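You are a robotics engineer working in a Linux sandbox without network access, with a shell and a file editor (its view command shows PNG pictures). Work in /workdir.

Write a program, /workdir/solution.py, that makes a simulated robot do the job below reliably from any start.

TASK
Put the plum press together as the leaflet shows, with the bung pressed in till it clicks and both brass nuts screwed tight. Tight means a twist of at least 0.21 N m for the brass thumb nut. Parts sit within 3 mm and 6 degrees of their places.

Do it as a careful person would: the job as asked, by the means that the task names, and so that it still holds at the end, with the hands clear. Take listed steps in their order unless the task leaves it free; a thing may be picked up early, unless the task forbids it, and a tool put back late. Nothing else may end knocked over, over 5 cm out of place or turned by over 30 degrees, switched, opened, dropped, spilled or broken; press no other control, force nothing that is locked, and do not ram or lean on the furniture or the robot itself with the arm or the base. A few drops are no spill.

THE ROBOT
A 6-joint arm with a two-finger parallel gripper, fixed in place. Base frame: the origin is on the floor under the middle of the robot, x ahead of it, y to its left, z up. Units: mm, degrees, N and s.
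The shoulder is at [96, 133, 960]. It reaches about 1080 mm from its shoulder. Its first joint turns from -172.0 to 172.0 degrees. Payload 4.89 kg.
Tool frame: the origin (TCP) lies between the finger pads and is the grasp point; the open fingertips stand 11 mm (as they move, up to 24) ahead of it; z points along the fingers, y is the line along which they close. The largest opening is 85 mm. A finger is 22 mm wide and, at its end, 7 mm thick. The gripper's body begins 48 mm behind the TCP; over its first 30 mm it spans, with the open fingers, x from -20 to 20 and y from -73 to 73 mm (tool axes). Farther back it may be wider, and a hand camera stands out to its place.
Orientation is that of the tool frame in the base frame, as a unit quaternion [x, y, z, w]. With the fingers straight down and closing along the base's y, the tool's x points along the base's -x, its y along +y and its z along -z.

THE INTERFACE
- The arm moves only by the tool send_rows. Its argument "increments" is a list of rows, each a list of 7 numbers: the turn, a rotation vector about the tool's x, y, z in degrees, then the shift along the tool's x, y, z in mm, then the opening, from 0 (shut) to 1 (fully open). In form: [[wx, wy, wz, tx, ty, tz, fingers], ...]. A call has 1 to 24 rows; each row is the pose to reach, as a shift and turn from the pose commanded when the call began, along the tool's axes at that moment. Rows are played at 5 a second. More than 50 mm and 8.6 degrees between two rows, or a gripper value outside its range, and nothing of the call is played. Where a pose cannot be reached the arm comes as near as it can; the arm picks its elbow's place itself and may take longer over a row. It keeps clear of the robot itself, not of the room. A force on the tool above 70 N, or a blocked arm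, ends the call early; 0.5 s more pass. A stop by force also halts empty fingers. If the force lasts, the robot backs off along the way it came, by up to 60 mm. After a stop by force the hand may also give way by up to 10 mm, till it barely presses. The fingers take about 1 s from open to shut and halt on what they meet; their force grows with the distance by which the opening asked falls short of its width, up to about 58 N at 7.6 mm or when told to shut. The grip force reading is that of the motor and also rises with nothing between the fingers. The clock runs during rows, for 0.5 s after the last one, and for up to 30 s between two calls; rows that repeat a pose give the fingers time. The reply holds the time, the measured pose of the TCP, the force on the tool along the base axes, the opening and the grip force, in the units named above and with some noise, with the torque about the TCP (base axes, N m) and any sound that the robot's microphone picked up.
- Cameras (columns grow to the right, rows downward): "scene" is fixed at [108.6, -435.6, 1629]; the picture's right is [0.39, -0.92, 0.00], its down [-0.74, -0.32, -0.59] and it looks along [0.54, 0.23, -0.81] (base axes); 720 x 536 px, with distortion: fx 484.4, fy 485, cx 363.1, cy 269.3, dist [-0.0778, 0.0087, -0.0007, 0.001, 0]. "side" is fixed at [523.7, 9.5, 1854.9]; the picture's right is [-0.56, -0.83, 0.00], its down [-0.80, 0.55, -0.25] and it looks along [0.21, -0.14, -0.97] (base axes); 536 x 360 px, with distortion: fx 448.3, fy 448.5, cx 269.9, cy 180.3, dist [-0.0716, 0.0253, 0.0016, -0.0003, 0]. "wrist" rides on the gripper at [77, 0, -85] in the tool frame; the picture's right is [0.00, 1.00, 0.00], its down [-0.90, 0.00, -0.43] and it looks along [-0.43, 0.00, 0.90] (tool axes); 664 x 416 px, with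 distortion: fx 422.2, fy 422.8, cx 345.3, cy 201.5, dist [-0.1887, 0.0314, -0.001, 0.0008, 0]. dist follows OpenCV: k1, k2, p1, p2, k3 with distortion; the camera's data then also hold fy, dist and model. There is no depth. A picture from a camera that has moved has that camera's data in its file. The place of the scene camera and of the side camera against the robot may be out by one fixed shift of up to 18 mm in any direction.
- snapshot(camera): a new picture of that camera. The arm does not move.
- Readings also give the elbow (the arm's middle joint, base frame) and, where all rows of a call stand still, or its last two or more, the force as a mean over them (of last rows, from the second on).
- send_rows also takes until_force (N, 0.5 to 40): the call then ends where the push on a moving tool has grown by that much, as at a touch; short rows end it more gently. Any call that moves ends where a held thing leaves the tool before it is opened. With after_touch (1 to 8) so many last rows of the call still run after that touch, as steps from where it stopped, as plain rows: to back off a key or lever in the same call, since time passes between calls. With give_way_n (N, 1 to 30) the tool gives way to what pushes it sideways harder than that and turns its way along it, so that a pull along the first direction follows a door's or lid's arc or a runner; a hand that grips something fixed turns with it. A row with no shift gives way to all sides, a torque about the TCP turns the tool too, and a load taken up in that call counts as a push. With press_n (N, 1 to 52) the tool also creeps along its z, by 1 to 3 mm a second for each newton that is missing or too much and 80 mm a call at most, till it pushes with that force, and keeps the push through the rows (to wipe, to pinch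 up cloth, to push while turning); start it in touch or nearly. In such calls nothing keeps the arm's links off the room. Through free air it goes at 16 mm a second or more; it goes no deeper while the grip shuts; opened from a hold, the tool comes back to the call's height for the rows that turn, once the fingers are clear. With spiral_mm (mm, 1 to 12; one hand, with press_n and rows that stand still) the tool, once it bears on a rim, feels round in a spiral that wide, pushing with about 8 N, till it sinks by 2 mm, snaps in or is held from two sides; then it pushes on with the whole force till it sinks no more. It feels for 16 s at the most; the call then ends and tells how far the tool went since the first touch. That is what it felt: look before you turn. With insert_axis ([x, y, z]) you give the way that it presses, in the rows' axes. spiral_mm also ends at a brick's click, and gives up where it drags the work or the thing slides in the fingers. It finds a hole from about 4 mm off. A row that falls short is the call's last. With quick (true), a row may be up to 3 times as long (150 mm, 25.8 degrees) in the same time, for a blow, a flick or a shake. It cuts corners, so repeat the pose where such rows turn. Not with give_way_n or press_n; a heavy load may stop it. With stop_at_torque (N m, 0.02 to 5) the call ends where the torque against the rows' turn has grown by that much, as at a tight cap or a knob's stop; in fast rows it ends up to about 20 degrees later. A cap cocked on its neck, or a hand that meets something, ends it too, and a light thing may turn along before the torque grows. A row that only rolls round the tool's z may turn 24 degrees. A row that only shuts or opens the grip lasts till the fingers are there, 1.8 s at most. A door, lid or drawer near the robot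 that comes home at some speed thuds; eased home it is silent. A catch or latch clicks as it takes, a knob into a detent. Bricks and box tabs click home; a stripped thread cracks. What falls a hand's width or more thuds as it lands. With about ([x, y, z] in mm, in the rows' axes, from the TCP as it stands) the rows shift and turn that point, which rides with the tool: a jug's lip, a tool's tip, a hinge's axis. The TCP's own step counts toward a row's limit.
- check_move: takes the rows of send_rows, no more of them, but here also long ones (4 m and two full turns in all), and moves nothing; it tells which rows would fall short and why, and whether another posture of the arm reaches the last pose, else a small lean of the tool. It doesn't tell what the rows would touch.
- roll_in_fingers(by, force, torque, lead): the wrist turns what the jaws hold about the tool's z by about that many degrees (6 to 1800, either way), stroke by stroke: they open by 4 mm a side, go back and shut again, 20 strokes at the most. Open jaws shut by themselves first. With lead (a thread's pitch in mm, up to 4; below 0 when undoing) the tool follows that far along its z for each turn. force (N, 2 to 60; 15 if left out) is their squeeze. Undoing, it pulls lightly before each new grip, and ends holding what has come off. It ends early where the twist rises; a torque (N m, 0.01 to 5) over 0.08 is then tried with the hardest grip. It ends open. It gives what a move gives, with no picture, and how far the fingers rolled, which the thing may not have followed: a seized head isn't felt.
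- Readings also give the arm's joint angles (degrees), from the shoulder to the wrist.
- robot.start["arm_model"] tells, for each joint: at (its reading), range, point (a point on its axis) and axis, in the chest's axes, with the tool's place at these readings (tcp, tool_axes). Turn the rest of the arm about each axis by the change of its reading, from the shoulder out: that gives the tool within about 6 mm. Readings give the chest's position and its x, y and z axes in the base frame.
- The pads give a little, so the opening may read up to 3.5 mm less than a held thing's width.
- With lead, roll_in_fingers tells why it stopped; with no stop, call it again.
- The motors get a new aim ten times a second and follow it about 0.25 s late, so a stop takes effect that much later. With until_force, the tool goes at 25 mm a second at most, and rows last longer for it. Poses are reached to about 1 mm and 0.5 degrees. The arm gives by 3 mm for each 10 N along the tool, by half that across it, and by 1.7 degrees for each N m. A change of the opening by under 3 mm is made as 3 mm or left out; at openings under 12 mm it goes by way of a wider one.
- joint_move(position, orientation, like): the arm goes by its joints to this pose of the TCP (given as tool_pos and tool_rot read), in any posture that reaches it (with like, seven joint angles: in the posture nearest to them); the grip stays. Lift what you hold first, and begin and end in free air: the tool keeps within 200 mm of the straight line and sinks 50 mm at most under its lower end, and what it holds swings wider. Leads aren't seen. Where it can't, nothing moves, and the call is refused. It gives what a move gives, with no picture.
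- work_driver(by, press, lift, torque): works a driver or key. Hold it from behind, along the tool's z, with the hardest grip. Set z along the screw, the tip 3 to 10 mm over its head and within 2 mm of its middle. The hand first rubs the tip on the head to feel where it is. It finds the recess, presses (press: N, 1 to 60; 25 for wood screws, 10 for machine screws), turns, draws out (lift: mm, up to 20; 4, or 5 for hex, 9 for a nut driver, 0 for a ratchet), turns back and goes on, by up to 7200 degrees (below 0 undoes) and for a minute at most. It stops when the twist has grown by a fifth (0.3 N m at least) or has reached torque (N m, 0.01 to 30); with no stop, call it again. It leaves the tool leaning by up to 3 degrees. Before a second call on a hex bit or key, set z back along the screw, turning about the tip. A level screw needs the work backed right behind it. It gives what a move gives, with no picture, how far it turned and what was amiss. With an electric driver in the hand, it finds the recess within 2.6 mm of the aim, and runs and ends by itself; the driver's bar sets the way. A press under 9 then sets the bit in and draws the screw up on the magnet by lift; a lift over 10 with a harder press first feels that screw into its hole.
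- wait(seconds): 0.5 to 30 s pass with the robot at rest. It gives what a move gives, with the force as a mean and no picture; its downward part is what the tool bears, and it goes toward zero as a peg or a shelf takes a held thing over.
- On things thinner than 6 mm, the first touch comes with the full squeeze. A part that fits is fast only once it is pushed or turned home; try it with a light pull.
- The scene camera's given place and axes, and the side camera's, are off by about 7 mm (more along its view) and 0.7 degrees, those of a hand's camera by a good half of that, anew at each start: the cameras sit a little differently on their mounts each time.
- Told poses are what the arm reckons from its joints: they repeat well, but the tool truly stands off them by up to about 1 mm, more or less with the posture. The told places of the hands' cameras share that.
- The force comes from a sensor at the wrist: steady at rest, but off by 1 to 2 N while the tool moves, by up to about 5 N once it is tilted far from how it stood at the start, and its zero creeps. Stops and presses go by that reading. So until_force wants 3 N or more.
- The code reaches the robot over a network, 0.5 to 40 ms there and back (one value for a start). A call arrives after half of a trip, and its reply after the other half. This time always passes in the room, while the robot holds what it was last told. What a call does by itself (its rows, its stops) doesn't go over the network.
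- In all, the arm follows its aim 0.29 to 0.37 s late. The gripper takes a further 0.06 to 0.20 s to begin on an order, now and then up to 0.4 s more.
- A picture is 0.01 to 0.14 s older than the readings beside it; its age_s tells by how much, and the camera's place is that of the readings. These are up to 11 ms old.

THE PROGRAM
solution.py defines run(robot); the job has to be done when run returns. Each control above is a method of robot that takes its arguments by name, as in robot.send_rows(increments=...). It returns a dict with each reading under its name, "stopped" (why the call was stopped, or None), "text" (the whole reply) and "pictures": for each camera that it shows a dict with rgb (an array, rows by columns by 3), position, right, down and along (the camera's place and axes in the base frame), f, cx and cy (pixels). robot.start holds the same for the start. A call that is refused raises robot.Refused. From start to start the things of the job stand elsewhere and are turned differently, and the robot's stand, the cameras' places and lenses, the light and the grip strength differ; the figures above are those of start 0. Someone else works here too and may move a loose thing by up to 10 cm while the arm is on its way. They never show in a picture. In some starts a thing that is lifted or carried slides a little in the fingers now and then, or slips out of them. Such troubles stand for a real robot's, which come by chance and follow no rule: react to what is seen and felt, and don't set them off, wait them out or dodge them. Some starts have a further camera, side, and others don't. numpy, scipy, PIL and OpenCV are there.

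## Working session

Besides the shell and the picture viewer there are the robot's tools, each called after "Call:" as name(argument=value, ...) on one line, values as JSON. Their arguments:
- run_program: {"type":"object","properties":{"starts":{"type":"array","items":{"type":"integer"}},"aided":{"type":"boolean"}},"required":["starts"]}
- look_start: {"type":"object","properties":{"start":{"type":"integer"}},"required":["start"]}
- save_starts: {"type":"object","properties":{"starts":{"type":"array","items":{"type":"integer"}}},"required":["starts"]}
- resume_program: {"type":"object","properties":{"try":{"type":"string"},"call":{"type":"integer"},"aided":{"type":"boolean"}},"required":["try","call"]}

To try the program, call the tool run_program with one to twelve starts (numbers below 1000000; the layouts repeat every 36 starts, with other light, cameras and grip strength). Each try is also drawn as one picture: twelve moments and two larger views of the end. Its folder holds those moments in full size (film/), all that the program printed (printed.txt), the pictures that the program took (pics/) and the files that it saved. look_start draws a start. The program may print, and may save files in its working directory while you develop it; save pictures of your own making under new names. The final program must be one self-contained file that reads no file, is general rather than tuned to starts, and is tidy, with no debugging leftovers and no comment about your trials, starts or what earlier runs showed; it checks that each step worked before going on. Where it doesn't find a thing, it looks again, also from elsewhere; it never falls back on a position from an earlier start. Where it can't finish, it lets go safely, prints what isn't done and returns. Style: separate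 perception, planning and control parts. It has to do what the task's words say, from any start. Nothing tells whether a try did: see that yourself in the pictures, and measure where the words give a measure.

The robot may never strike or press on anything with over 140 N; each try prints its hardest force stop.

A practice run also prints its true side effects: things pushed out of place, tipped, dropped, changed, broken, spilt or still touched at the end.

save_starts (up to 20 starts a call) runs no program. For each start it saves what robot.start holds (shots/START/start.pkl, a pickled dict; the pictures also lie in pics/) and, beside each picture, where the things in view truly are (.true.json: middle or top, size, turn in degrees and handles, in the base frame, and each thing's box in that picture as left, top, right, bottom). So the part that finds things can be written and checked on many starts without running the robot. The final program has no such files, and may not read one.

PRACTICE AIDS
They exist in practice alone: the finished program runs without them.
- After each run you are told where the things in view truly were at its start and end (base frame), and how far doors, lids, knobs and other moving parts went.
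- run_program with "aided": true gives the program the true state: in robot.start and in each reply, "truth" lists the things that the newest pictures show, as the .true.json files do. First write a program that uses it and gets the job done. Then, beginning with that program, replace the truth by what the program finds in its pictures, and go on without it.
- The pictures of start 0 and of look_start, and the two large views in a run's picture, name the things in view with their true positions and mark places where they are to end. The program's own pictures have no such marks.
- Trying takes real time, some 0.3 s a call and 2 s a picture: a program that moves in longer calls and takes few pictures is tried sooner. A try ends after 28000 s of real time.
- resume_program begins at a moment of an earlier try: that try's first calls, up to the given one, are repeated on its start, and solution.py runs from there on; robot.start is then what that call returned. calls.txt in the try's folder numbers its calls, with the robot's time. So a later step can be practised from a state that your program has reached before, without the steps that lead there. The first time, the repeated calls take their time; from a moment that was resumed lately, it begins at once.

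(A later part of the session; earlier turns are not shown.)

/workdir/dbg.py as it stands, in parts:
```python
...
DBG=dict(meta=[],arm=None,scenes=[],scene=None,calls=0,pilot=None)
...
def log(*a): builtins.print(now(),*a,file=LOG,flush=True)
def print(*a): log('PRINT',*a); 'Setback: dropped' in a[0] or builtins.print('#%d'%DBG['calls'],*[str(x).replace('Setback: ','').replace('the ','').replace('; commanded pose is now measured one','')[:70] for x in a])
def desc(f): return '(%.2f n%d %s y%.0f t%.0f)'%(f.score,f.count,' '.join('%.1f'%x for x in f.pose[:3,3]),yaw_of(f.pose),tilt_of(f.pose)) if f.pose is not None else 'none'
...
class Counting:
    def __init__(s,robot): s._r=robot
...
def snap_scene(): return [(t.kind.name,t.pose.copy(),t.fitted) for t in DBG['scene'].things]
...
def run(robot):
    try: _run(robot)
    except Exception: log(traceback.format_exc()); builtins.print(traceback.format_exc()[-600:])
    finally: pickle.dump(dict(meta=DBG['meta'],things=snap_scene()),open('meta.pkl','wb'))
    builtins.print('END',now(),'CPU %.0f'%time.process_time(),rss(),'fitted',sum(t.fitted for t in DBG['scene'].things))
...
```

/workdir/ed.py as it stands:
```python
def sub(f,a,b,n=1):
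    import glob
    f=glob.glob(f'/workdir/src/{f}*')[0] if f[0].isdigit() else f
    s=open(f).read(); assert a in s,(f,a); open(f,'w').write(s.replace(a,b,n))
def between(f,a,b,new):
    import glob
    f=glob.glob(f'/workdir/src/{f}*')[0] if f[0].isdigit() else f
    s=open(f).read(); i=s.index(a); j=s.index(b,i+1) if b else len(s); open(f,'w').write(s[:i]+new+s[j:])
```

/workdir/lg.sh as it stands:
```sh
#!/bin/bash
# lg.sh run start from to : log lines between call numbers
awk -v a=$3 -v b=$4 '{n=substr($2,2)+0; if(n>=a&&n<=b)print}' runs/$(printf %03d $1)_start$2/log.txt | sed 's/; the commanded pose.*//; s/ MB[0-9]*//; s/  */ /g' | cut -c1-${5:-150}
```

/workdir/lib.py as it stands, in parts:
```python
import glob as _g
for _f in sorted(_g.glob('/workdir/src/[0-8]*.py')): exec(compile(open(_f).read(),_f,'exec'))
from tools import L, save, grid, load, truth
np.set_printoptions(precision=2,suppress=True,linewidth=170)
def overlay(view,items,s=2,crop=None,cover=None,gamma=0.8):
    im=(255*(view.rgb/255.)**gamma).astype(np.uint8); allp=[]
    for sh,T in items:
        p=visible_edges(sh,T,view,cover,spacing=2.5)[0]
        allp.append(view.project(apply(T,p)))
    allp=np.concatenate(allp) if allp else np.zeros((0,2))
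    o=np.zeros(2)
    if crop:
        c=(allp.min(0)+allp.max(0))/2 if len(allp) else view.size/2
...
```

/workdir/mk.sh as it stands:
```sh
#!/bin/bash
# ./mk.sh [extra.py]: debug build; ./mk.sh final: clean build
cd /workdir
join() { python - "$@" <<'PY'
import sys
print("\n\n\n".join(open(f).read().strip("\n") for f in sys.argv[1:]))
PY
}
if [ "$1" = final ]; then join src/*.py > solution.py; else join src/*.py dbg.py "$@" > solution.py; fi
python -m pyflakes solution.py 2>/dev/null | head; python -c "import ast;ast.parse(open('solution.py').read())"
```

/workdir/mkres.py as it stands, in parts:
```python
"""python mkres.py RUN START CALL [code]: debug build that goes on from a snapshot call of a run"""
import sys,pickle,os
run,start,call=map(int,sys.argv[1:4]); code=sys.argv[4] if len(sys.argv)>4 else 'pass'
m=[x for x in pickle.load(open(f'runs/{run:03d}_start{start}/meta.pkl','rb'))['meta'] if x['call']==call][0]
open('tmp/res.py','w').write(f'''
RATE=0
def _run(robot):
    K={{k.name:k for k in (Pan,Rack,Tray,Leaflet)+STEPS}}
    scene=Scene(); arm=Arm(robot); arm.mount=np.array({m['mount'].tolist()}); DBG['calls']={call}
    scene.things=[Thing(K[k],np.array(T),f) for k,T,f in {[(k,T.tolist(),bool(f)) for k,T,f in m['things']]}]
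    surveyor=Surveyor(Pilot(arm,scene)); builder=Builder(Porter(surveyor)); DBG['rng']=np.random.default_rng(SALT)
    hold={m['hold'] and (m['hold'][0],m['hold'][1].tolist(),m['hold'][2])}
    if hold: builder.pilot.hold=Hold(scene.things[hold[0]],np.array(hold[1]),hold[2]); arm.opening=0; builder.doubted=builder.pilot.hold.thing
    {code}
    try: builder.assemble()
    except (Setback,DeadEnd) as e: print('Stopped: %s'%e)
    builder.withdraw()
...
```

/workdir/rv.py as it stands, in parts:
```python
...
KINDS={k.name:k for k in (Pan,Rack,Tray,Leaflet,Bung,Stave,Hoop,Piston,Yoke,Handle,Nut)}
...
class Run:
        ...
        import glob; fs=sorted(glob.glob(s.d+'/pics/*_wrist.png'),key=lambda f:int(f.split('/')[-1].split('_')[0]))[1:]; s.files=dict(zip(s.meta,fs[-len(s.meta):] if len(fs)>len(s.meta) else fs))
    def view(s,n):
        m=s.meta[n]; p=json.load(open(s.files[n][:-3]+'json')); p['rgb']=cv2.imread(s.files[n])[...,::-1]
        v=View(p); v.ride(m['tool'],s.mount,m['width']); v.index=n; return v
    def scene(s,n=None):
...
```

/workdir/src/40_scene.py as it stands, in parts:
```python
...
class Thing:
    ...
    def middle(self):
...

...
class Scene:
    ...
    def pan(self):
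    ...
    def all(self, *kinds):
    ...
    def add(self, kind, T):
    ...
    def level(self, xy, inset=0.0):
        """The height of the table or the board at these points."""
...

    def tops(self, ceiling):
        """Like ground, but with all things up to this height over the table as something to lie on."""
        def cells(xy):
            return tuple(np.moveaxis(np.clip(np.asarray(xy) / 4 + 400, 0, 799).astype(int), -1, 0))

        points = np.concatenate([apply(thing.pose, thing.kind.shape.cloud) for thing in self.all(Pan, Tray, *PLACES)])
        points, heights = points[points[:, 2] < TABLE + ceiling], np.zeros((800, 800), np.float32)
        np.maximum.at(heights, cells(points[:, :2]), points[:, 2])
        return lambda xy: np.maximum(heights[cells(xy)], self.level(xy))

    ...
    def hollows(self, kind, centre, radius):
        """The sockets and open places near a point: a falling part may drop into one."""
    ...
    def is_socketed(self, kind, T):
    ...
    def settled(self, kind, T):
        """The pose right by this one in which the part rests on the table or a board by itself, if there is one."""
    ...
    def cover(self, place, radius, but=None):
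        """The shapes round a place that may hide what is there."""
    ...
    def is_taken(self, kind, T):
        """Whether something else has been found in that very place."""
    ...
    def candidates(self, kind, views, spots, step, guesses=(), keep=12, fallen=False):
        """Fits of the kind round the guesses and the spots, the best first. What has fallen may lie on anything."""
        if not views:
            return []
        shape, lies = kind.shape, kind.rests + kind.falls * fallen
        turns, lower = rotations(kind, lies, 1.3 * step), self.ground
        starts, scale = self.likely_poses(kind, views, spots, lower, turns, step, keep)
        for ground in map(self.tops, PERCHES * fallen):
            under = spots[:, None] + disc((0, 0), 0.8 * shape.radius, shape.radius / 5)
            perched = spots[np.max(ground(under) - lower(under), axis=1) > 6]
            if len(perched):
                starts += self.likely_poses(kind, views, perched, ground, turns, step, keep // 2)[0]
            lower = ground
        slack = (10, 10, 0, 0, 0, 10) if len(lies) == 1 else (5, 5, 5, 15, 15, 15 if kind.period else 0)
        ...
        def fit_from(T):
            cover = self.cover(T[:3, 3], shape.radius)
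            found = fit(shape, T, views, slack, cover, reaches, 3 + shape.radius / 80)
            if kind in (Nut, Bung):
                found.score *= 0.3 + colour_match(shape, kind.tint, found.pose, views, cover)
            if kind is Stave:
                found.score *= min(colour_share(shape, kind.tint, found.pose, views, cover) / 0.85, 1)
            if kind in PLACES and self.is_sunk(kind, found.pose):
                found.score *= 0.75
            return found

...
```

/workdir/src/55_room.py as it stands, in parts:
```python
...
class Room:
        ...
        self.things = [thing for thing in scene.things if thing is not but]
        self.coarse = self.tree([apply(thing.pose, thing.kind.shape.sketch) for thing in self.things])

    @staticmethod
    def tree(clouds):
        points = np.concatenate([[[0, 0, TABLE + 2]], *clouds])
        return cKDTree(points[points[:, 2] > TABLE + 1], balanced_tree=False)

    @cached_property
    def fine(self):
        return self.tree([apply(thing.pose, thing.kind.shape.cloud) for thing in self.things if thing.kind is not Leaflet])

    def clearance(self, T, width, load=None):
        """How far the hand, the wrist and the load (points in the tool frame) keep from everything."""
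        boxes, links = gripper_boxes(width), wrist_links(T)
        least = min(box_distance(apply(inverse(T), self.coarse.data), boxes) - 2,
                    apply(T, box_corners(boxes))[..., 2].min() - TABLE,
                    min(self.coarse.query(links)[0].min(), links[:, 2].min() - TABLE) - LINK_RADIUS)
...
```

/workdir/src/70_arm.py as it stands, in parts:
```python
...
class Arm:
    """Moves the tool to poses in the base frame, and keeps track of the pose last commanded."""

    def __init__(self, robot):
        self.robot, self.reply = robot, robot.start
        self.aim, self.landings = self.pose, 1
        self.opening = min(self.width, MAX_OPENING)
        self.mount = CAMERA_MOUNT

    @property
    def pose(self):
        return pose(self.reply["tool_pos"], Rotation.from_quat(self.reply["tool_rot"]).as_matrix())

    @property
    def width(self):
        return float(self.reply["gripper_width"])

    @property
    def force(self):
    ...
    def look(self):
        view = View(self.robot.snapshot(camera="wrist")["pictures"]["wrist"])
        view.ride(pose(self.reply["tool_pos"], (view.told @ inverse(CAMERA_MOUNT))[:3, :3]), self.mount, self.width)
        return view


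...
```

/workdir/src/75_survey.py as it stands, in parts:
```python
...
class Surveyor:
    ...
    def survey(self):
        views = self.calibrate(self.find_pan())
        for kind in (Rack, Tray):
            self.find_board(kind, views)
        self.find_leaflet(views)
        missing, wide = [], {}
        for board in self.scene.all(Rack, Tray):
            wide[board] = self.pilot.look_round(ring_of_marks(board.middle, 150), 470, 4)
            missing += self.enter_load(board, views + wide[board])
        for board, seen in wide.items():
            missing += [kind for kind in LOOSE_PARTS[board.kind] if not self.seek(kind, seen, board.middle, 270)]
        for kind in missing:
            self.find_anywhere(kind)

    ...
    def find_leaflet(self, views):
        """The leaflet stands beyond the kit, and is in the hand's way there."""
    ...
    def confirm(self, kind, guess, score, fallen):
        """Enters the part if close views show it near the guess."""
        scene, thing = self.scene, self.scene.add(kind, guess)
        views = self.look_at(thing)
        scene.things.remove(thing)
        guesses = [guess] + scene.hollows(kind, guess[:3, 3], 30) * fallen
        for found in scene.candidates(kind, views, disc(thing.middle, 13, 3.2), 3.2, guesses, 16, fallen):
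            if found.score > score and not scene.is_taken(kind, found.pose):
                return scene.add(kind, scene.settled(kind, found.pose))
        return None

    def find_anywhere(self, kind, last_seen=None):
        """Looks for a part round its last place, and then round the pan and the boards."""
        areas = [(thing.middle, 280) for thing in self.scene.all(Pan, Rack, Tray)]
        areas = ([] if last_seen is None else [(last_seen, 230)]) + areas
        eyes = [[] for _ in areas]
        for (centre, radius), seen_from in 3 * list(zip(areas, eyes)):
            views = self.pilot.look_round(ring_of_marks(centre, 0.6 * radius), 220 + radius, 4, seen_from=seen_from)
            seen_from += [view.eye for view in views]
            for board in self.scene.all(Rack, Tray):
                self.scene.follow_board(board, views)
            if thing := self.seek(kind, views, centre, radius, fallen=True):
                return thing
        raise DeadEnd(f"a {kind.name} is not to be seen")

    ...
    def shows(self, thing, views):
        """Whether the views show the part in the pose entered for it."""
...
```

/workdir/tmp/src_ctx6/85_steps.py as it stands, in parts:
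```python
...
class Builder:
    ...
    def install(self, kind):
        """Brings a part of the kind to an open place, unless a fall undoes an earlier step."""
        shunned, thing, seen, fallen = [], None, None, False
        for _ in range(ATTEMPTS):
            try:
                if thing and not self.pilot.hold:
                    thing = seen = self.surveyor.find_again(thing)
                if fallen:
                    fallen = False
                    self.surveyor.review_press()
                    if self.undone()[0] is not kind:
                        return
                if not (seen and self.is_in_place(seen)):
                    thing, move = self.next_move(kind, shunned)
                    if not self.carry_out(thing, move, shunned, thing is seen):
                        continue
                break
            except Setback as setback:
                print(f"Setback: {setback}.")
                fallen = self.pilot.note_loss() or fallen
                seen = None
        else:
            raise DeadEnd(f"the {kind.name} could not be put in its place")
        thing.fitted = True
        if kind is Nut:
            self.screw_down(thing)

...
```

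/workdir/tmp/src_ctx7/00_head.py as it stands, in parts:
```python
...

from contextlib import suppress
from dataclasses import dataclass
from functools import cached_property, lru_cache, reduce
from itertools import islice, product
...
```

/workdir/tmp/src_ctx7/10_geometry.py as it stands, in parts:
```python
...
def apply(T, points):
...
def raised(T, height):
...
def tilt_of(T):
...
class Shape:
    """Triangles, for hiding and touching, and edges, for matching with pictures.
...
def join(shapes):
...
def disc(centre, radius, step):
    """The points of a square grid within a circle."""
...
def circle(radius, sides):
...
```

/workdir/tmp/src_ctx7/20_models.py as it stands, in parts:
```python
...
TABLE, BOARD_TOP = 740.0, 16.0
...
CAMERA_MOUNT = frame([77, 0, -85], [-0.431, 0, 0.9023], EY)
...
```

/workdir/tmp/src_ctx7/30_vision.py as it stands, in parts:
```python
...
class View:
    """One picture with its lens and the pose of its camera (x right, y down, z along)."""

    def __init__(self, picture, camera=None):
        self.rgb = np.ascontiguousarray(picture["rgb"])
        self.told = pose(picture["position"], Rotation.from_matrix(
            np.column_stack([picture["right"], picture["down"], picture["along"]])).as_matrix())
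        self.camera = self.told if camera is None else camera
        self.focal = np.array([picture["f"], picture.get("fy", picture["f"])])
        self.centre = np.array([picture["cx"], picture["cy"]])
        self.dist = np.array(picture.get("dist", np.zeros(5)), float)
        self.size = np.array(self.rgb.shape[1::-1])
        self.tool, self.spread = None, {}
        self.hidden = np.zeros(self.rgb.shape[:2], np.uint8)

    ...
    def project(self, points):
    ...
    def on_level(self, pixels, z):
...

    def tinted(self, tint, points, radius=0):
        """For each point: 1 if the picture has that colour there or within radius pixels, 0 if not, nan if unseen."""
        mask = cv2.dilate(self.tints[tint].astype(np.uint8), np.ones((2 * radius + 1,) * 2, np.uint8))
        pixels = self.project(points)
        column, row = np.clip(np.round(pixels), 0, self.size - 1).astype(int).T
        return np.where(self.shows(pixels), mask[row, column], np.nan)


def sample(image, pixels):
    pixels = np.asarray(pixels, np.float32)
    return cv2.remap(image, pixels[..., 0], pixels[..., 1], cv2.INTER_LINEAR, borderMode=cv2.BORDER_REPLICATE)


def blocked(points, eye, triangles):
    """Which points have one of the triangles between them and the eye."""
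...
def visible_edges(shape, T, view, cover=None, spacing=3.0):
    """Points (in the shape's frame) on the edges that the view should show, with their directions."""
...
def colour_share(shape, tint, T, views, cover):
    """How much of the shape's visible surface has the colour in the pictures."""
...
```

View /workdir/tmp/a.png

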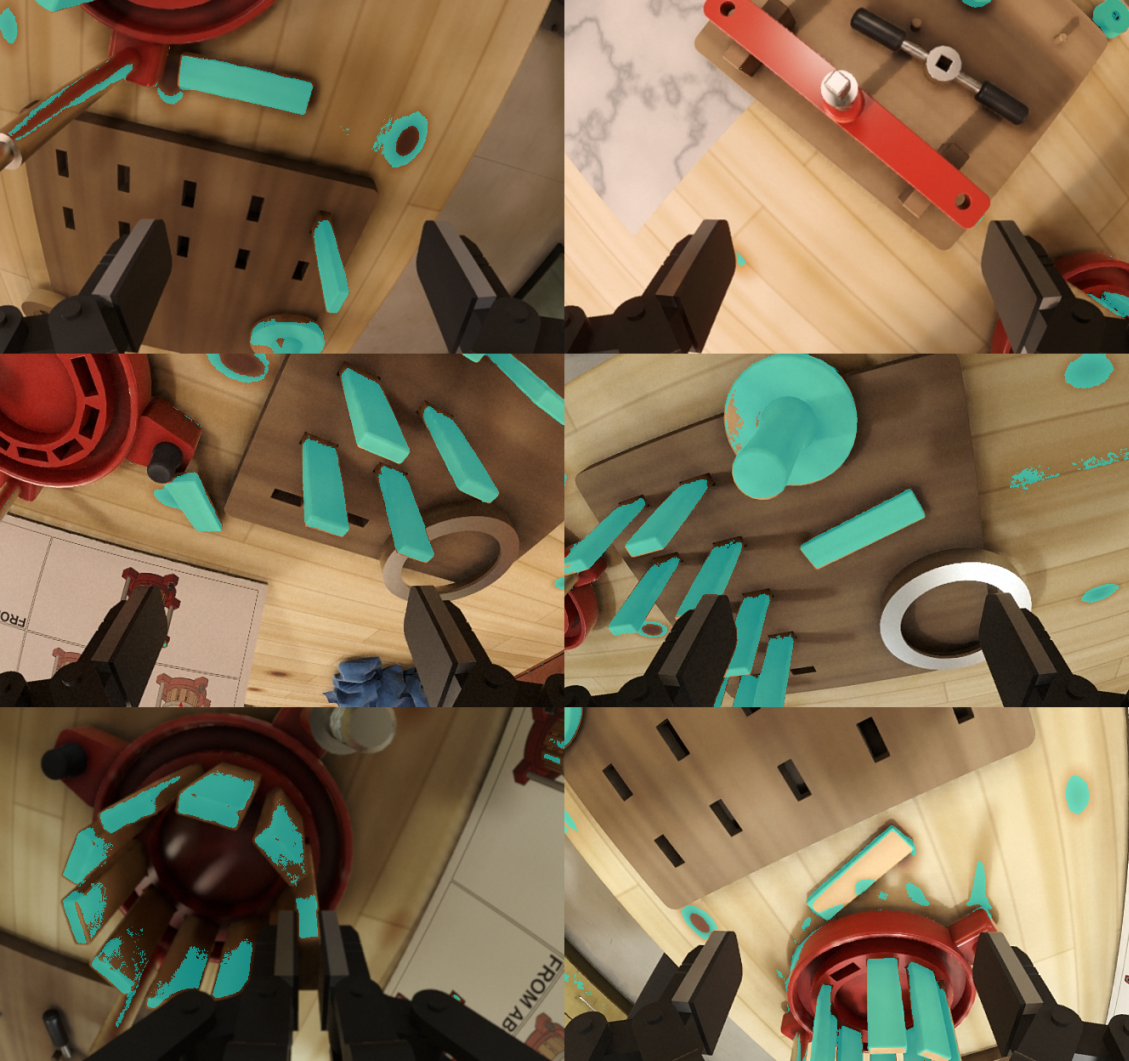

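```bash
cd /workdir; export OMP_NUM_THREADS=1; cat > tmp/t7.py <<'EOF'
import sys; sys.path.insert(0,'/workdir')
from rv import *
import glob,re,os
seen=set(); A={k:[] for k in 'STR'}
def chroma(v):
    t=np.log(cv2.GaussianBlur(v.rgb,(0,0),1.0).astype(np.float32)+8); return np.dstack([t[...,0]-t[...,1],t[...,1]-t[...,2],t.mean(2)])
def at(v,c,pts,cover):
    px=v.project(pts); pts=pts[v.shows(px)]; pts=pts[~blocked(pts,v.eye,cover.triangles)]; px=v.project(pts).round().astype(int); return c[px[:,1],px[:,0]]
for d in sorted(glob.glob('/workdir/runs/0*_start*'),reverse=True):
    run,st=map(int,re.findall(r'\d+',d.split('/')[-1]))
    if st in seen or not os.path.exists(d+'/meta.pkl') or st==31: continue
    try: r=Run(run,st)
    except Exception: continue
    ks=[k for k,m in r.meta.items() if sum(t[0]=='stave' for t in m['things'])==10 and not m['hold'] and m['width']>80]
    if not ks or min(r.meta)>10: continue
    seen.add(st); sc=r.scene(ks[0])
    g=disc(sc.pan.middle,200,14); g=g[(np.linalg.norm(g-sc.pan.middle[:2],axis=1)>120)]; g=g[sc.level(g,-8)==TABLE]; g=np.column_stack([g,np.full(len(g),TABLE)])
    none=Shape([],[]); ref=np.median(np.concatenate([at(v,chroma(v),g,none) for v in map(r.view,list(r.meta)[:5])]),0)
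    for n in ks[::max(1,len(ks)//14)]:
        sc=r.scene(n); cov=join([t.kind.shape.at(raised(t.pose,-1)) for t in sc.things]); v=r.view(n); c=chroma(v)-ref
        for t in sc.all(Stave):
            if not t.fitted and not sc.is_socketed(Stave,t.pose): continue
            A['S'].append(at(v,c,apply(t.pose,[(x,y,z) for x in(-6,0,6) for y in(-4.4,4.4) for z in (30,50,70)]+[(x,0,85.3) for x in(-6,-3,0,3,6)]),cov))
        for t in sc.all(Piston): A['S'].append(at(v,c,apply(t.pose,np.column_stack([circle(27,12),np.full(12,14.5)])),cov))
        A['T'].append(at(v,c,g,cov))
        k=disc((-50,0),70,20); A['R'].append(at(v,c,apply(sc.all(Rack)[0].pose,np.column_stack([k,np.full(len(k),16.5)])),cov))
A={k:np.concatenate(a) for k,a in A.items()}; pickle.dump(A,open('/workdir/tmp/chroma.pkl','wb'))
for lo in np.arange(-2.2,0.6,0.2):
    out=[]
    for k,q in (('S',(10,25,50)),('T',(50,85,95)),('R',(50,85,95))):
        a=A[k]; a=a[(a[:,2]>lo)&(a[:,2]<lo+0.2)]
        out.append('%s n%5d '%(k,len(a))+(' '.join('%5.2f'%x for x in np.percentile(a[:,0]+a[:,1],q))+' r%5.2f'%np.median(a[:,0]) if len(a)>20 else ' '*24))
    print('%4.1f'%(lo+0.1),' | '.join(out))
EOF
python tmp/t7.py
```

```text
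-2.1 S n   32  0.61  0.72  0.83 r 0.53 | T n   11                          | R n    0                         
-1.9 S n   75  0.62  0.71  0.83 r 0.50 | T n   19                          | R n    0                         
-1.7 S n  179  0.61  0.73  0.84 r 0.47 | T n   68 -0.13  0.47  0.84 r-0.02 | R n    3                         
-1.5 S n  301  0.56  0.70  0.82 r 0.47 | T n  110 -0.12  0.54  0.91 r-0.02 | R n   12                         
-1.3 S n  526  0.52  0.65  0.75 r 0.43 | T n  137 -0.02  0.75  1.01 r 0.02 | R n   51  0.18  0.31  0.38 r 0.13
-1.1 S n 1149  0.50  0.64  0.74 r 0.41 | T n  268  0.27  0.80  1.05 r 0.18 | R n  129  0.16  0.26  0.33 r 0.15
-0.9 S n 2082  0.48  0.61  0.71 r 0.39 | T n  336  0.30  0.69  1.15 r 0.19 | R n  443  0.20  0.28  0.31 r 0.16
-0.7 S n 2303  0.41  0.54  0.64 r 0.34 | T n  818  0.32  0.53  0.87 r 0.14 | R n  997  0.18  0.27  0.30 r 0.15
-0.5 S n 1622  0.31  0.45  0.55 r 0.27 | T n 2290  0.28  0.37  0.45 r 0.11 | R n 1671  0.13  0.18  0.21 r 0.11
-0.3 S n 1134  0.13  0.33  0.43 r 0.20 | T n 5894  0.19  0.27  0.32 r 0.07 | R n  772  0.10  0.14  0.16 r 0.08
-0.1 S n 1529  0.08  0.19  0.28 r 0.12 | T n14082  0.04  0.11  0.16 r 0.01 | R n   58 -0.19  0.04  0.33 r-0.01
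 0.1 S n  665 -0.09  0.00  0.11 r 0.07 | T n21551 -0.04  0.01  0.04 r-0.02 | R n    5                         
 0.3 S n   61 -0.33 -0.27 -0.19 r-0.02 | T n 2717 -0.14 -0.09 -0.06 r-0.05 | R n    0                         
 0.5 S n   31 -0.57 -0.43 -0.42 r-0.10 | T n  146 -0.28 -0.23 -0.18 r-0.09 | R n    0                         
```

```bash
cd /workdir; export OMP_NUM_THREADS=1; ./lg.sh 24 17 500 560 165 | cut -d' ' -f3- ; python rv.py 24 17 510 553 555 557 -g 2 -k stave,hoop -c 330,250 -s 2 -a "(746,-380,810)"
```

```text
check hoop v 501 0.64 n637 [ 0.8 -0. -0.7 -0. -0.1 0.3]
grip w 18.1 F [ 2.2 -1.6 0.1]
grip w 0.0 F [ 2.8 -1.7 0. ]
PRINT DROP hoop [ 746. -363. 898.] r0
PRINT Setback: dropped.
cand hoop v 510,512,514 (0.66 n1250 749.8 -358.3 828.8 y39 t0) (0.24 n541 748.5 -360.3 760.8 y-33 t6) (0.21 n1785 750.3 -358.5 861.0 y-180 t178) 4.2s
PLAN hoop [ 750. -358. 837.] t0 rest [ 851. -155. 764.] w17 lean 0/0 acc 0.0/0.0 3s
check hoop v 517 0.72 n601 [-0.2 -0.2 0.3 0. -0.1 -0.4]
grip w 17.3 F [ 1.8 -1.8 0.5]
held hoop v 523 0.67 n541 [ 0.5 0.5 -0.1 -0. 0.1 -0.7] w16.7
held hoop v 526 0.66 n551 [-0. -0. 0.1 -0.1 -0. -0.1] w16.7
cand hoop v 534,536,539 (0.61 n1161 851.4 -155.7 755.8 y-120 t0) (0.15 n1197 854.4 -154.1 769.3 y-156 t18) (0.15 n1242 850.7 -152.6 775.8 y-87 t21) 2.8s
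pan v 541,543,545 0.47 n2452 [-0.1 0.1] -0.0
check stave v 541,543,545 0.57 n90 [ 0.1 -0.1 -0.8 -0.1 0.4 0.3]
check stave v 541,543,545 0.54 n80 [ 0.3 -0.5 -0.3 -0.1 0.3 0.3]
check stave v 541,543,545 0.60 n90 [0.1 0. 0.1 0.4 0.1 0.3]
check stave v 541,543,545 0.63 n90 [-0.7 1.6 -0.2 -1.9 -1.5 0.2]
check stave v 541,543,545 0.64 n95 [-0.3 0.3 -0.1 0.2 0.1 0. ]
check stave v 541,543,545 0.57 n90 [-0.2 2.5 -0.2 -3.3 -0.8 0.1]
check stave v 547,549,551 0.53 n164 [-0.3 2.4 -0.6 -3.8 -0.8 -0. ]
cand stave v 553,555,557 (0.28 n134 748.7 -410.4 757.5 y3 t4) (0.19 n196 748.3 -409.7 769.1 y3 t4) (0.12 n219 726.7 -423.6 785.6 y34 t42) 6.7s
```

View /workdir/tmp/a.png

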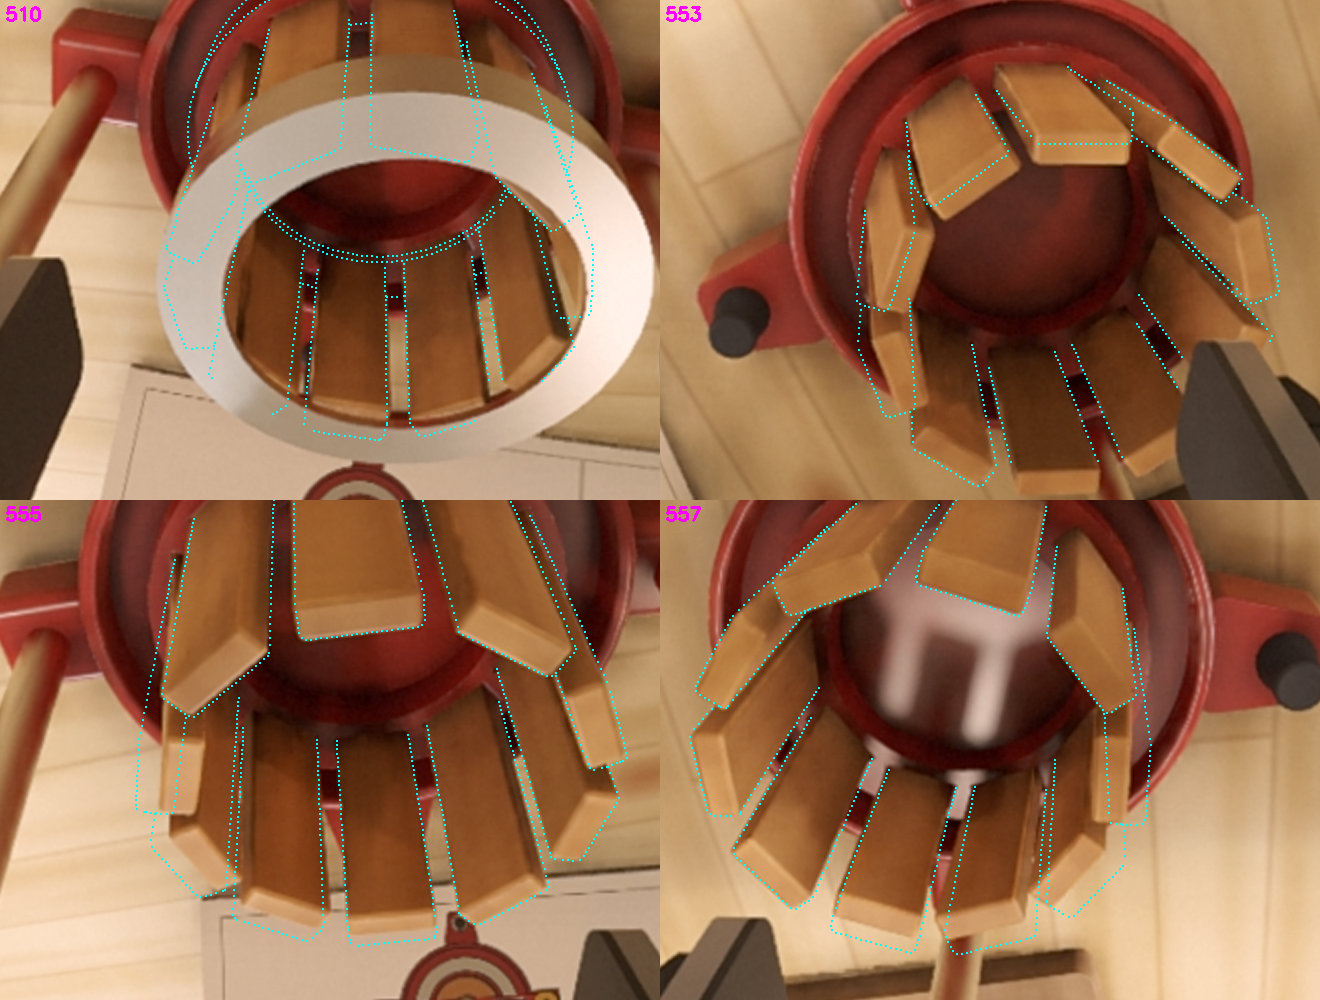

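```bash
cd /workdir; export OMP_NUM_THREADS=1; cat > tmp/e1.py <<'EOF'
import sys; sys.path.insert(0,'/workdir')
from ed import *
sub('30','''    def __init__(self, picture, camera=None):
        self.rgb = np.ascontiguousarray(picture["rgb"])''','''    def __init__(self, picture, table_tone=0.0):
        self.rgb, self.table_tone = np.ascontiguousarray(picture["rgb"]), table_tone''')
sub('30','self.camera = self.told if camera is None else camera','self.camera = self.told')
between('30','''    @cached_property
    def tints(self):''','    def tinted(','''    def tones(self):
        """For each pixel, in logarithms: red over green, green over blue, and brightness."""
        tone = np.log(cv2.GaussianBlur(self.rgb, (0, 0), 1.0).astype(np.float32) + 8.0)
        return np.dstack([tone[..., 0] - tone[..., 1], tone[..., 1] - tone[..., 2], tone.mean(axis=2)])

    @cached_property
    def tints(self):
        """Loose masks of the kit's colours. Beech is more orange than the table, and the more so in the shade."""
        tones = self.tones()
        rosy, warm, light = np.moveaxis(tones, -1, 0)
        rosier, warmer, lighter = np.moveaxis(tones - self.table_tone, -1, 0)
        red = light + (2 * rosy + warm) / 3
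        light = light - np.percentile(light[self.hidden == 0], 70)
        around = cv2.medianBlur(np.ascontiguousarray(self.rgb[..., 0]), 101)
        glare = (self.rgb[..., 1] > 245) & (around < 235)
        return {"red": (rosy > 0.6) & (warm < 0.6 * rosy),
                "brass": (warm > 0.62) & (rosy < 0.5 * warm + 0.05) | glare,
                "beech": (rosier + warmer > np.clip(0.1 - 0.6 * lighter, 0.03, 0.42)) & (rosier > 0.04)
                & (warmer > 0.3 * rosier - 0.03) & (warmer < 2 * rosier + 0.15),
                "black": (red < np.log(around + 8.0) - 0.3) & (rosy + warm < 0.55),
                "walnut": (light < -0.1) & (rosy > 0.05) & (rosy < 0.5) & (warm > 0.1),
                "paper": (light > -0.6) & (np.abs(rosy) < 0.25) & (np.abs(warm) < 0.25),
                "steel": np.ones(light.shape, bool)}

    def values_at(self, image, points):
        """What an image of the picture's size holds at these points; nan where they are out of sight."""
        pixels = self.project(points)
        column, row = np.clip(np.round(pixels), 0, self.size - 1).astype(int).T
        return np.where(self.shows(pixels), image[row, column].T, np.nan).T

''')
between('30','''        mask = cv2.dilate(self.tints[tint]''','def sample(','''        patch = np.ones((2 * radius + 1,) * 2, np.uint8)
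        return self.values_at(cv2.dilate(self.tints[tint].astype(np.uint8), patch), points)


''')
sub('40','''            if kind is Stave:
                found.score *= min(colour_share(shape, kind.tint, found.pose, views, cover) / 0.85, 1)''','''            if kind in (Stave, Piston):
                found.score *= min(colour_share(shape, kind.tint, found.pose, views, cover) / 0.65, 1)''')
sub('70','self.mount = CAMERA_MOUNT','self.mount, self.table_tone = CAMERA_MOUNT, 0.0')
sub('70','View(self.robot.snapshot(camera="wrist")["pictures"]["wrist"])','View(self.robot.snapshot(camera="wrist")["pictures"]["wrist"], self.table_tone)')
sub('75','''        self.find_leaflet(views)
''','''        self.arm.table_tone = self.scene.table_tone(views)
        self.find_leaflet(views)
''')
sub('40','''    def tops(self, ceiling):''','''    def table_tone(self, views):
        """The colour of the bare table round the pan."""
        spots = disc(self.pan.middle, 200, 10)
        spots = spots[(self.level(spots, -8) == TABLE) & (np.linalg.norm(spots - self.pan.middle[:2], axis=1) > 120)]
        points = np.column_stack([spots, np.full(len(spots), TABLE)])
        return np.nanmedian(np.concatenate([view.values_at(view.tones(), points) for view in views]), axis=0)

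    def tops(self, ceiling):''')
sub('rv.py',"v=View(p); v.ride","v=View(p,s.tone); v.ride")
sub('rv.py',"    def view(s,n):","""        s.tone=0.0; ks=[k for k,m in s.meta.items() if sum(t[0] in('rack','tray','pan') for t in m['things'])==3]
        s.tone=m.get('tone',None) if m.get('tone',None) is not None else s.scene(ks[0]).table_tone([s.view(k) for k in list(s.meta)[:5]])
    def view(s,n):""")
sub('dbg.py',"things=snap_scene()),open('meta.pkl'","things=snap_scene(),tone=DBG['arm'].table_tone),open('meta.pkl'")
sub('mkres.py',"m=[x for x","from rv import Run\ntone=Run(run,start).tone\nm=[x for x")
sub('mkres.py',"DBG['calls']={call}","DBG['calls']={call}; arm.table_tone=np.array({list(map(float,tone))})")
EOF
python tmp/e1.py; grep -n "View(" src/* tools.py | cut -c1-140
cat > tmp/t9.py <<'EOF'
import sys; sys.path.insert(0,'/workdir')
from rv import *
import re
def replay(run,st,pat,lo=0,hi=10**6):
    r=Run(run,st)
    for l in open(r.d+'/log.txt'):
        m=re.match(r' *[\d.]+ #(\d+) cand (\w+) v ([\d,]+) (\(.*?\))?',l)
        if not m or not re.match(pat,m[2]) or not lo<=int(m[1])<=hi: continue
        ns=list(map(int,m[3].split(',')))
        if len(ns)!=3: continue
        kind=KINDS[m[2]]; sc=r.scene(ns[-1]); th=sc.things.pop()
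        if th.kind is not kind: continue
        views=[r.view(n) for n in ns]; t0=time.process_time()
        f=sc.candidates(kind,views,disc(th.middle,13,3.2),3.2,[th.pose]+sc.hollows(kind,th.pose[:3,3],30),16,True); t1=time.process_time()
        out=desc(f[0]) if f else 'none'
        if f: out+=' c%.2f'%colour_share(kind.shape,'beech',f[0].pose,views,sc.cover(f[0].pose[:3,3],50))
        if not f or f[0].score<0.5:
            f=sc.candidates(kind,views,disc(th.middle,70,5),5,[x.pose for x in f[:3]],16,True); out+=' => '+(desc(f[0]) if f else 'none')+' %.0fs'%(time.process_time()-t1)
        print(st,m[1],(m[4] or '')[:6],'->',out,'%.0fs'%(t1-t0),flush=True)
replay(int(sys.argv[1]),int(sys.argv[2]),sys.argv[3],*map(int,sys.argv[4:]))
EOF
python tmp/t9.py 24 17 stave 260 610 > tmp/o1.txt & python tmp/t9.py 24 16 piston 300 800 > tmp/o2.txt; wait; cat tmp/o1.txt tmp/o2.txt
```

```text
src/70_arm.py:99:        view = View(self.robot.snapshot(camera="wrist")["pictures"]["wrist"], self.table_tone)
src/75_survey.py:40:                 self.scene.candidates(Pan, [View(pictures[name])], disc(SHOULDER, 1000, 14), 14, keep=4)[:1]]
Still running in the background as job /tmp/bash_jobs.1000/beb9cb027247 (pid 9176).
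```

```bash
cd /workdir; cat tmp/o1.txt tmp/o2.txt
```

```text
17 264 (0.37  -> (0.00 n224 793.8 -213.7 751.5 y141 t41) c0.00 => (0.53 n243 742.6 -225.1 744.0 y46 t90) 22s 4s
17 286 (0.41  -> (0.01 n285 748.4 -152.5 763.5 y-68 t67) c0.08 => (0.58 n277 804.0 -283.6 744.0 y-134 t90) 19s 4s
17 302 (0.38  -> (0.01 n273 766.4 -187.4 746.0 y-38 t42) c0.07 => (0.63 n277 804.1 -283.9 743.7 y-134 t90) 21s 4s
17 317 (0.35  -> (0.00 n265 757.2 -195.9 768.1 y61 t97) c0.01 => (0.60 n268 803.9 -283.8 743.8 y-134 t90) 21s 4s
17 334 (0.37  -> (0.00 n303 752.2 -195.7 744.1 y42 t86) c0.01 => (0.63 n298 803.9 -283.7 744.0 y-134 t90) 21s 4s
17 349 (0.39  -> (0.01 n265 767.2 -186.9 746.6 y-54 t41) c0.08 => (0.61 n280 803.9 -283.8 744.0 y-134 t90) 23s 4s
17 364 (0.34  -> (0.01 n279 755.8 -197.9 770.4 y63 t98) c0.01 => (0.60 n267 742.4 -225.0 744.2 y46 t90) 22s 4s
17 378 (0.54  -> (0.54 n293 742.3 -224.4 745.6 y46 t90) c0.99 7s
17 390 (0.55  -> (0.55 n291 742.8 -224.5 745.9 y46 t90) c1.00 6s
17 402 (0.53  -> (0.53 n306 803.8 -283.6 743.6 y-134 t90) c1.00 7s
17 426 (0.72  -> (0.72 n307 864.8 -139.5 759.9 y-30 t90) c0.96 3s
17 450 (0.59  -> (0.59 n164 890.8 -168.6 743.9 y-134 t0) c0.98 4s
17 480 (0.62  -> (0.62 n159 781.7 -138.1 744.5 y-135 t7) c0.96 5s
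17 557 (0.28  -> (0.51 n134 748.7 -410.4 757.5 y3 t4) c1.00 8s
17 572 (0.41  -> (0.04 n292 563.9 -585.8 805.8 y141 t90) c0.07 => (0.08 n99 517.7 -619.5 767.4 y123 t85) 26s 12s
17 590 (0.42  -> (0.02 n276 637.1 -492.8 791.9 y-39 t90) c0.02 => (0.02 n274 637.0 -492.8 791.8 y-39 t90) 25s 6s
17 601 (0.42  -> (0.02 n90 625.5 -487.5 768.4 y-172 t72) c0.05 => (0.02 n145 564.9 -535.7 785.8 y116 t88) 25s 4s
16 336 (0.08  -> (0.00 n421 765.6 -119.7 797.1 y137 t111) c0.01 => (0.00 n429 775.8 -242.0 792.9 y-128 t103) 6s 2s
16 350 (0.25  -> (0.18 n262 717.9 -362.6 813.3 y-3 t95) c0.59 => (0.18 n538 668.1 -359.7 836.1 y-38 t16) 15s 5s
16 356 (0.18  -> (0.13 n481 677.1 -358.8 843.2 y-120 t4) c0.50 => (0.15 n394 663.5 -336.8 877.2 y89 t110) 15s 4s
16 362 (0.18  -> (0.09 n288 672.2 -295.8 810.4 y137 t109) c0.36 => (0.11 n493 672.9 -358.0 840.2 y-45 t9) 15s 5s
16 376 (0.18  -> (0.08 n670 669.5 -364.0 852.0 y-146 t28) c0.46 => (0.14 n579 674.2 -359.9 841.0 y90 t10) 18s 4s
16 382 (0.16  -> (0.00 n306 576.2 -539.2 794.8 y49 t92) c0.01 => (0.01 n454 552.4 -537.1 824.2 y49 t49) 10s 5s
16 388 (0.22  -> (0.10 n556 670.3 -358.6 852.6 y150 t11) c0.43 => (0.15 n520 668.6 -361.6 843.4 y-52 t5) 16s 4s
16 402 (0.20  -> (0.09 n655 674.1 -359.6 851.4 y58 t26) c0.51 => (0.15 n512 651.3 -346.6 862.4 y141 t93) 18s 5s
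16 408 (0.13  -> (0.08 n312 701.4 -338.8 812.1 y-135 t100) c0.46 => (0.19 n212 684.8 -306.4 805.7 y113 t108) 16s 5s
16 414 (0.20  -> (0.05 n243 963.4 -422.0 751.7 y144 t22) c0.17 => (0.10 n144 970.7 -404.6 778.8 y81 t102) 5s 2s
16 429 (0.20  -> (0.17 n399 658.6 -340.2 878.0 y161 t112) c0.53 => (0.17 n400 658.8 -340.5 877.5 y161 t112) 13s 4s
16 435 (0.20  -> (0.12 n567 667.3 -363.9 851.9 y-150 t9) c0.48 => (0.15 n517 669.9 -367.5 842.0 y-180 t7) 18s 4s
16 441 (0.21  -> (0.11 n267 677.7 -310.7 808.4 y-104 t88) c0.39 => (0.28 n81 690.3 -410.3 751.7 y0 t1) 17s 4s
16 455 (0.16  -> (0.11 n331 725.7 -336.3 806.5 y-174 t88) c0.44 => (0.15 n632 674.0 -368.4 844.4 y-90 t15) 17s 5s
16 461 (0.12  -> (0.05 n326 709.3 -349.2 811.8 y-166 t99) c0.30 => (0.15 n447 679.4 -365.2 844.8 y-23 t16) 15s 4s
16 467 (0.27  -> (0.07 n266 700.3 -315.8 809.3 y13 t103) c0.43 => (0.14 n531 648.8 -357.8 859.2 y167 t92) 16s 5s
16 482 (0.18  -> (0.07 n594 677.9 -361.6 851.5 y49 t25) c0.41 => (0.12 n563 678.4 -363.6 845.7 y0 t18) 16s 4s
16 488 (0.19  -> (0.00 n517 556.5 -546.4 872.1 y57 t111) c0.02 => (0.00 n485 598.4 -506.7 828.0 y46 t96) 11s 6s
16 494 (0.20  -> (0.12 n582 671.5 -366.3 844.0 y-158 t16) c0.50 => (0.14 n535 671.6 -369.2 836.2 y-90 t2) 18s 4s
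16 508 (0.21  -> (0.10 n310 657.4 -310.4 810.9 y-74 t90) c0.39 => (0.14 n499 669.6 -360.7 843.2 y-7 t4) 18s 5s
16 514 (0.27  -> (0.10 n172 962.8 -403.3 781.3 y96 t108) c0.25 => (0.09 n177 962.7 -403.3 781.4 y96 t109) 6s 2s
16 534 (0.12  -> (0.02 n406 935.8 -431.5 777.6 y-77 t97) c0.12 => (0.08 n112 974.9 -411.3 776.7 y64 t104) 5s 2s
16 549 (0.41  -> (0.20 n70 841.2 -584.1 755.3 y-37 t28) c0.34 => (0.20 n72 841.8 -584.1 755.8 y-37 t27) 7s 3s
16 563 (0.38  -> (0.14 n97 824.6 -579.9 777.8 y141 t101) c0.25 => (0.13 n95 828.4 -574.5 776.7 y141 t101) 7s 2s
16 577 (0.14  -> (0.01 n297 842.0 -587.6 779.6 y-57 t111) c0.04 => (0.06 n124 853.5 -593.9 771.8 y175 t49) 4s 2s
16 591 (0.19  -> (0.05 n95 972.6 -438.4 782.6 y27 t108) c0.23 => (0.05 n88 975.6 -440.6 785.0 y28 t112) 5s 2s
16 597 (0.18  -> (0.12 n437 662.6 -342.9 871.9 y117 t106) c0.56 => (0.19 n407 661.8 -341.5 872.5 y117 t113) 16s 4s
16 603 (0.16  -> (0.06 n380 667.3 -367.2 868.8 y-119 t89) c0.32 => (0.10 n415 680.8 -371.9 833.7 y125 t25) 18s 6s
16 617 (0.20  -> (0.11 n481 685.8 -361.4 828.8 y177 t41) c0.53 => (0.19 n495 667.6 -365.9 840.4 y7 t9) 17s 5s
16 623 (0.20  -> (0.09 n321 686.9 -325.2 779.0 y-72 t16) c0.49 => (0.15 n588 680.4 -361.8 833.2 y-135 t13) 18s 5s
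16 630 (0.19  -> (0.14 n485 668.1 -370.7 830.9 y43 t22) c0.49 => (0.16 n502 675.1 -360.7 843.2 y68 t12) 17s 4s
16 644 (0.21  -> (0.15 n518 674.6 -360.9 844.7 y79 t16) c0.54 => (0.15 n524 674.6 -360.9 844.7 y72 t16) 16s 5s
```

```bash
cd /workdir; pkill -f t9.py; for k in hoop piston handle nut bung yoke stave; do echo $k $(cat runs/01[6-9]_start*/log.txt runs/024_start{2,12,14,15}/log.txt | grep -aE "cand $k v [0-9]+,[0-9]+,[0-9]+ " | sed -E 's/.*v [0-9,]+ \(([0-9.]+) n([0-9]+).*/\1/' | grep "^0" | awk '$1>0.2' | sort -n | head -26); done
```

```text
hoop 0.21 0.21 0.24 0.28 0.32 0.43 0.46 0.46 0.47 0.47 0.47 0.48 0.49 0.50 0.51 0.52 0.53 0.53 0.54 0.55 0.56 0.56 0.57 0.57 0.57 0.58
piston 0.22 0.26 0.38 0.38 0.41 0.41 0.45 0.45 0.46 0.46 0.47 0.47 0.47 0.47 0.47 0.48 0.48 0.49 0.49 0.49 0.49 0.50 0.50 0.50 0.51 0.51
handle 0.23 0.29 0.32 0.36 0.40 0.41 0.41 0.41 0.41 0.43 0.43 0.44 0.45 0.45 0.45 0.45 0.46 0.46 0.46 0.46 0.47 0.48 0.48 0.48 0.48 0.49
nut 0.21 0.22 0.32 0.38 0.44 0.44 0.45 0.46 0.48 0.48 0.48 0.49 0.49 0.49 0.49 0.49 0.50 0.50 0.51 0.52 0.52 0.53 0.53 0.54 0.56 0.56
bung 0.21 0.22 0.23 0.26 0.26 0.26 0.26 0.27 0.27 0.28 0.28 0.31 0.34 0.36 0.37 0.37 0.37 0.37 0.38 0.39 0.39 0.39 0.40 0.40 0.41 0.41
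yoke 0.51 0.53
stave 0.21 0.24 0.25 0.26 0.27 0.27 0.28 0.30 0.31 0.31 0.32 0.32 0.32 0.33 0.33 0.34 0.34 0.35 0.35 0.36 0.37 0.37 0.38 0.38 0.38 0.40
```

```bash
cd /workdir; export OMP_NUM_THREADS=1; cat > tmp/e1.py <<'EOF'
import sys; sys.path.insert(0,'/workdir')
from ed import *
sub('00','from contextlib import suppress\n','from contextlib import suppress\nfrom copy import copy\n')
sub('30','''    @property
    def eye(self):''','''    def without_edges(self, shape):
        """The same view, but blind along this shape's edges, so that no other shape can claim them."""
        view, marks = copy(self), np.zeros_like(self.hidden)
        column, row = np.round(self.project(visible_edges(shape, np.eye(4), self)[0])).astype(int).T
        marks[row, column] = 1
        view.hidden = self.hidden | cv2.dilate(marks, np.ones((5, 5), np.uint8))
        return view

    @property
    def eye(self):''')
sub('40','''        shape, lies = kind.shape, kind.rests + kind.falls * fallen
''','''        if fallen:
            known = join(thing.kind.shape.at(thing.pose) for thing in self.things)
            views = [view.without_edges(known) for view in views]
        shape, lies = kind.shape, kind.rests + kind.falls * fallen
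''')
between('75','''        guesses = [guess] + scene.hollows''','    def find_anywhere','''        guesses = [guess] + scene.hollows(kind, guess[:3, 3], 30) * fallen
        fits = scene.candidates(kind, views, disc(thing.middle, 13, 3.2), 3.2, guesses, 16, fallen)
        if fallen and not (fits and fits[0].score > 1.7 * kind.score):
            guesses = [found.pose for found in fits[:3]]
            fits = scene.candidates(kind, views, disc(thing.middle, 70, 5), 5, guesses, 16, fallen)
        for found in fits:
            if min(found.score, found.merit / 0.7) > score and not scene.is_taken(kind, found.pose):
                return scene.add(kind, scene.settled(kind, found.pose))
        return None

''')
EOF
python tmp/e1.py
cat > tmp/t10.py <<'EOF'
import sys; sys.path.insert(0,'/workdir')
from rv import *
import re
we=View.without_edges
def replay(run,st,pat,lo=0,hi=10**6,most=3):
    r=Run(run,st)
    for l in open(r.d+'/log.txt'):
        m=re.match(r' *[\d.]+ #(\d+) cand (\w+) v ([\d,]+) (\(.*?\))?',l)
        if not m or not re.match(pat,m[2]) or not lo<=int(m[1])<=hi: continue
        ns=list(map(int,m[3].split(',')))
        if len(ns)!=4 or most==0: continue
        most-=1
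        kind=KINDS[m[2]]; sc=r.scene(ns[-1])
        for mode in (0,1):
            View.without_edges=we if mode else (lambda s,k:s)
            views=[r.view(n) for n in ns]; t0=time.process_time(); c=np.mean([v.on_level([v.centre],760)[0] for v in views],0)
            f=sc.candidates(kind,views,disc(c,230,7),7,sc.hollows(kind,c,230),24,True); out=[]
            for x in f:
                p=apply(x.pose,kind.shape.middle)
                if len(out)<3 and all(np.linalg.norm(p-q)>25 for q,_ in out) and not sc.is_taken(kind,x.pose): out.append((p,x))
            print(st,m[1],mode,*['(%.2f n%d %d %d %d t%d)'%(x.score,x.count,*p,tilt_of(x.pose)) for p,x in out],'%.0fs'%(time.process_time()-t0),flush=True)
for a in sys.argv[1:]: replay(*eval(a))
EOF
timeout 560 python tmp/t10.py "24,17,'stave',260,610,2" "24,13,'stave',0,9999,3" > tmp/o1.txt & timeout 560 python tmp/t10.py "24,18,'stave',0,9999,5" > tmp/o2.txt; wait; cat tmp/o1.txt tmp/o2.txt
```

```text
17 372 0 (0.57 n188 773 -254 744 t90) (0.47 n127 778 -134 786 t5) (0.35 n87 736 -345 873 t15) 91s
17 372 1 (0.56 n180 773 -254 743 t90) (0.10 n67 814 -295 836 t8) (0.06 n88 798 -294 813 t9) 67s
17 565 0 (0.59 n97 748 -406 800 t3) (0.25 n144 693 -391 812 t3) (0.13 n132 689 -347 799 t9) 81s
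17 565 1 (0.58 n42 748 -406 800 t3) (0.18 n75 895 -477 773 t50) (0.13 n91 783 -330 885 t11) 60s
13 430 0 (0.56 n169 929 -302 743 t89) (0.31 n153 679 -229 816 t3) (0.16 n154 648 -230 809 t2) 81s
13 430 1 (0.57 n146 929 -302 743 t89) (0.21 n61 733 -266 815 t4) (0.17 n78 648 -229 812 t0) 63s
18 449 0 (0.21 n124 791 -130 839 t88) (0.19 n56 778 -139 785 t3) (0.11 n72 937 -402 759 t70) 85s
18 449 1 (0.12 n103 860 -306 746 t94) (0.11 n72 937 -402 759 t70) (0.11 n59 811 -565 775 t53) 70s
18 491 0 (0.14 n55 942 -414 761 t77) (0.03 n166 933 -414 784 t33) (0.04 n51 775 -147 785 t9) 95s
18 491 1 (0.25 n109 848 -317 767 t68) (0.14 n55 942 -414 761 t77) (0.08 n157 843 -331 792 t66) 73s
18 530 0 (0.22 n167 853 -320 743 t90) (0.22 n105 761 -88 792 t20) (0.16 n98 808 -190 782 t0) 70s
18 530 1 (0.41 n173 856 -319 761 t68) (0.22 n146 833 -311 770 t84) (0.05 n86 927 -401 782 t10) 66s
18 565 0 (0.05 n92 930 -398 784 t9) (0.04 n76 839 -211 784 t2) (0.03 n48 949 -429 778 t30) 77s
```

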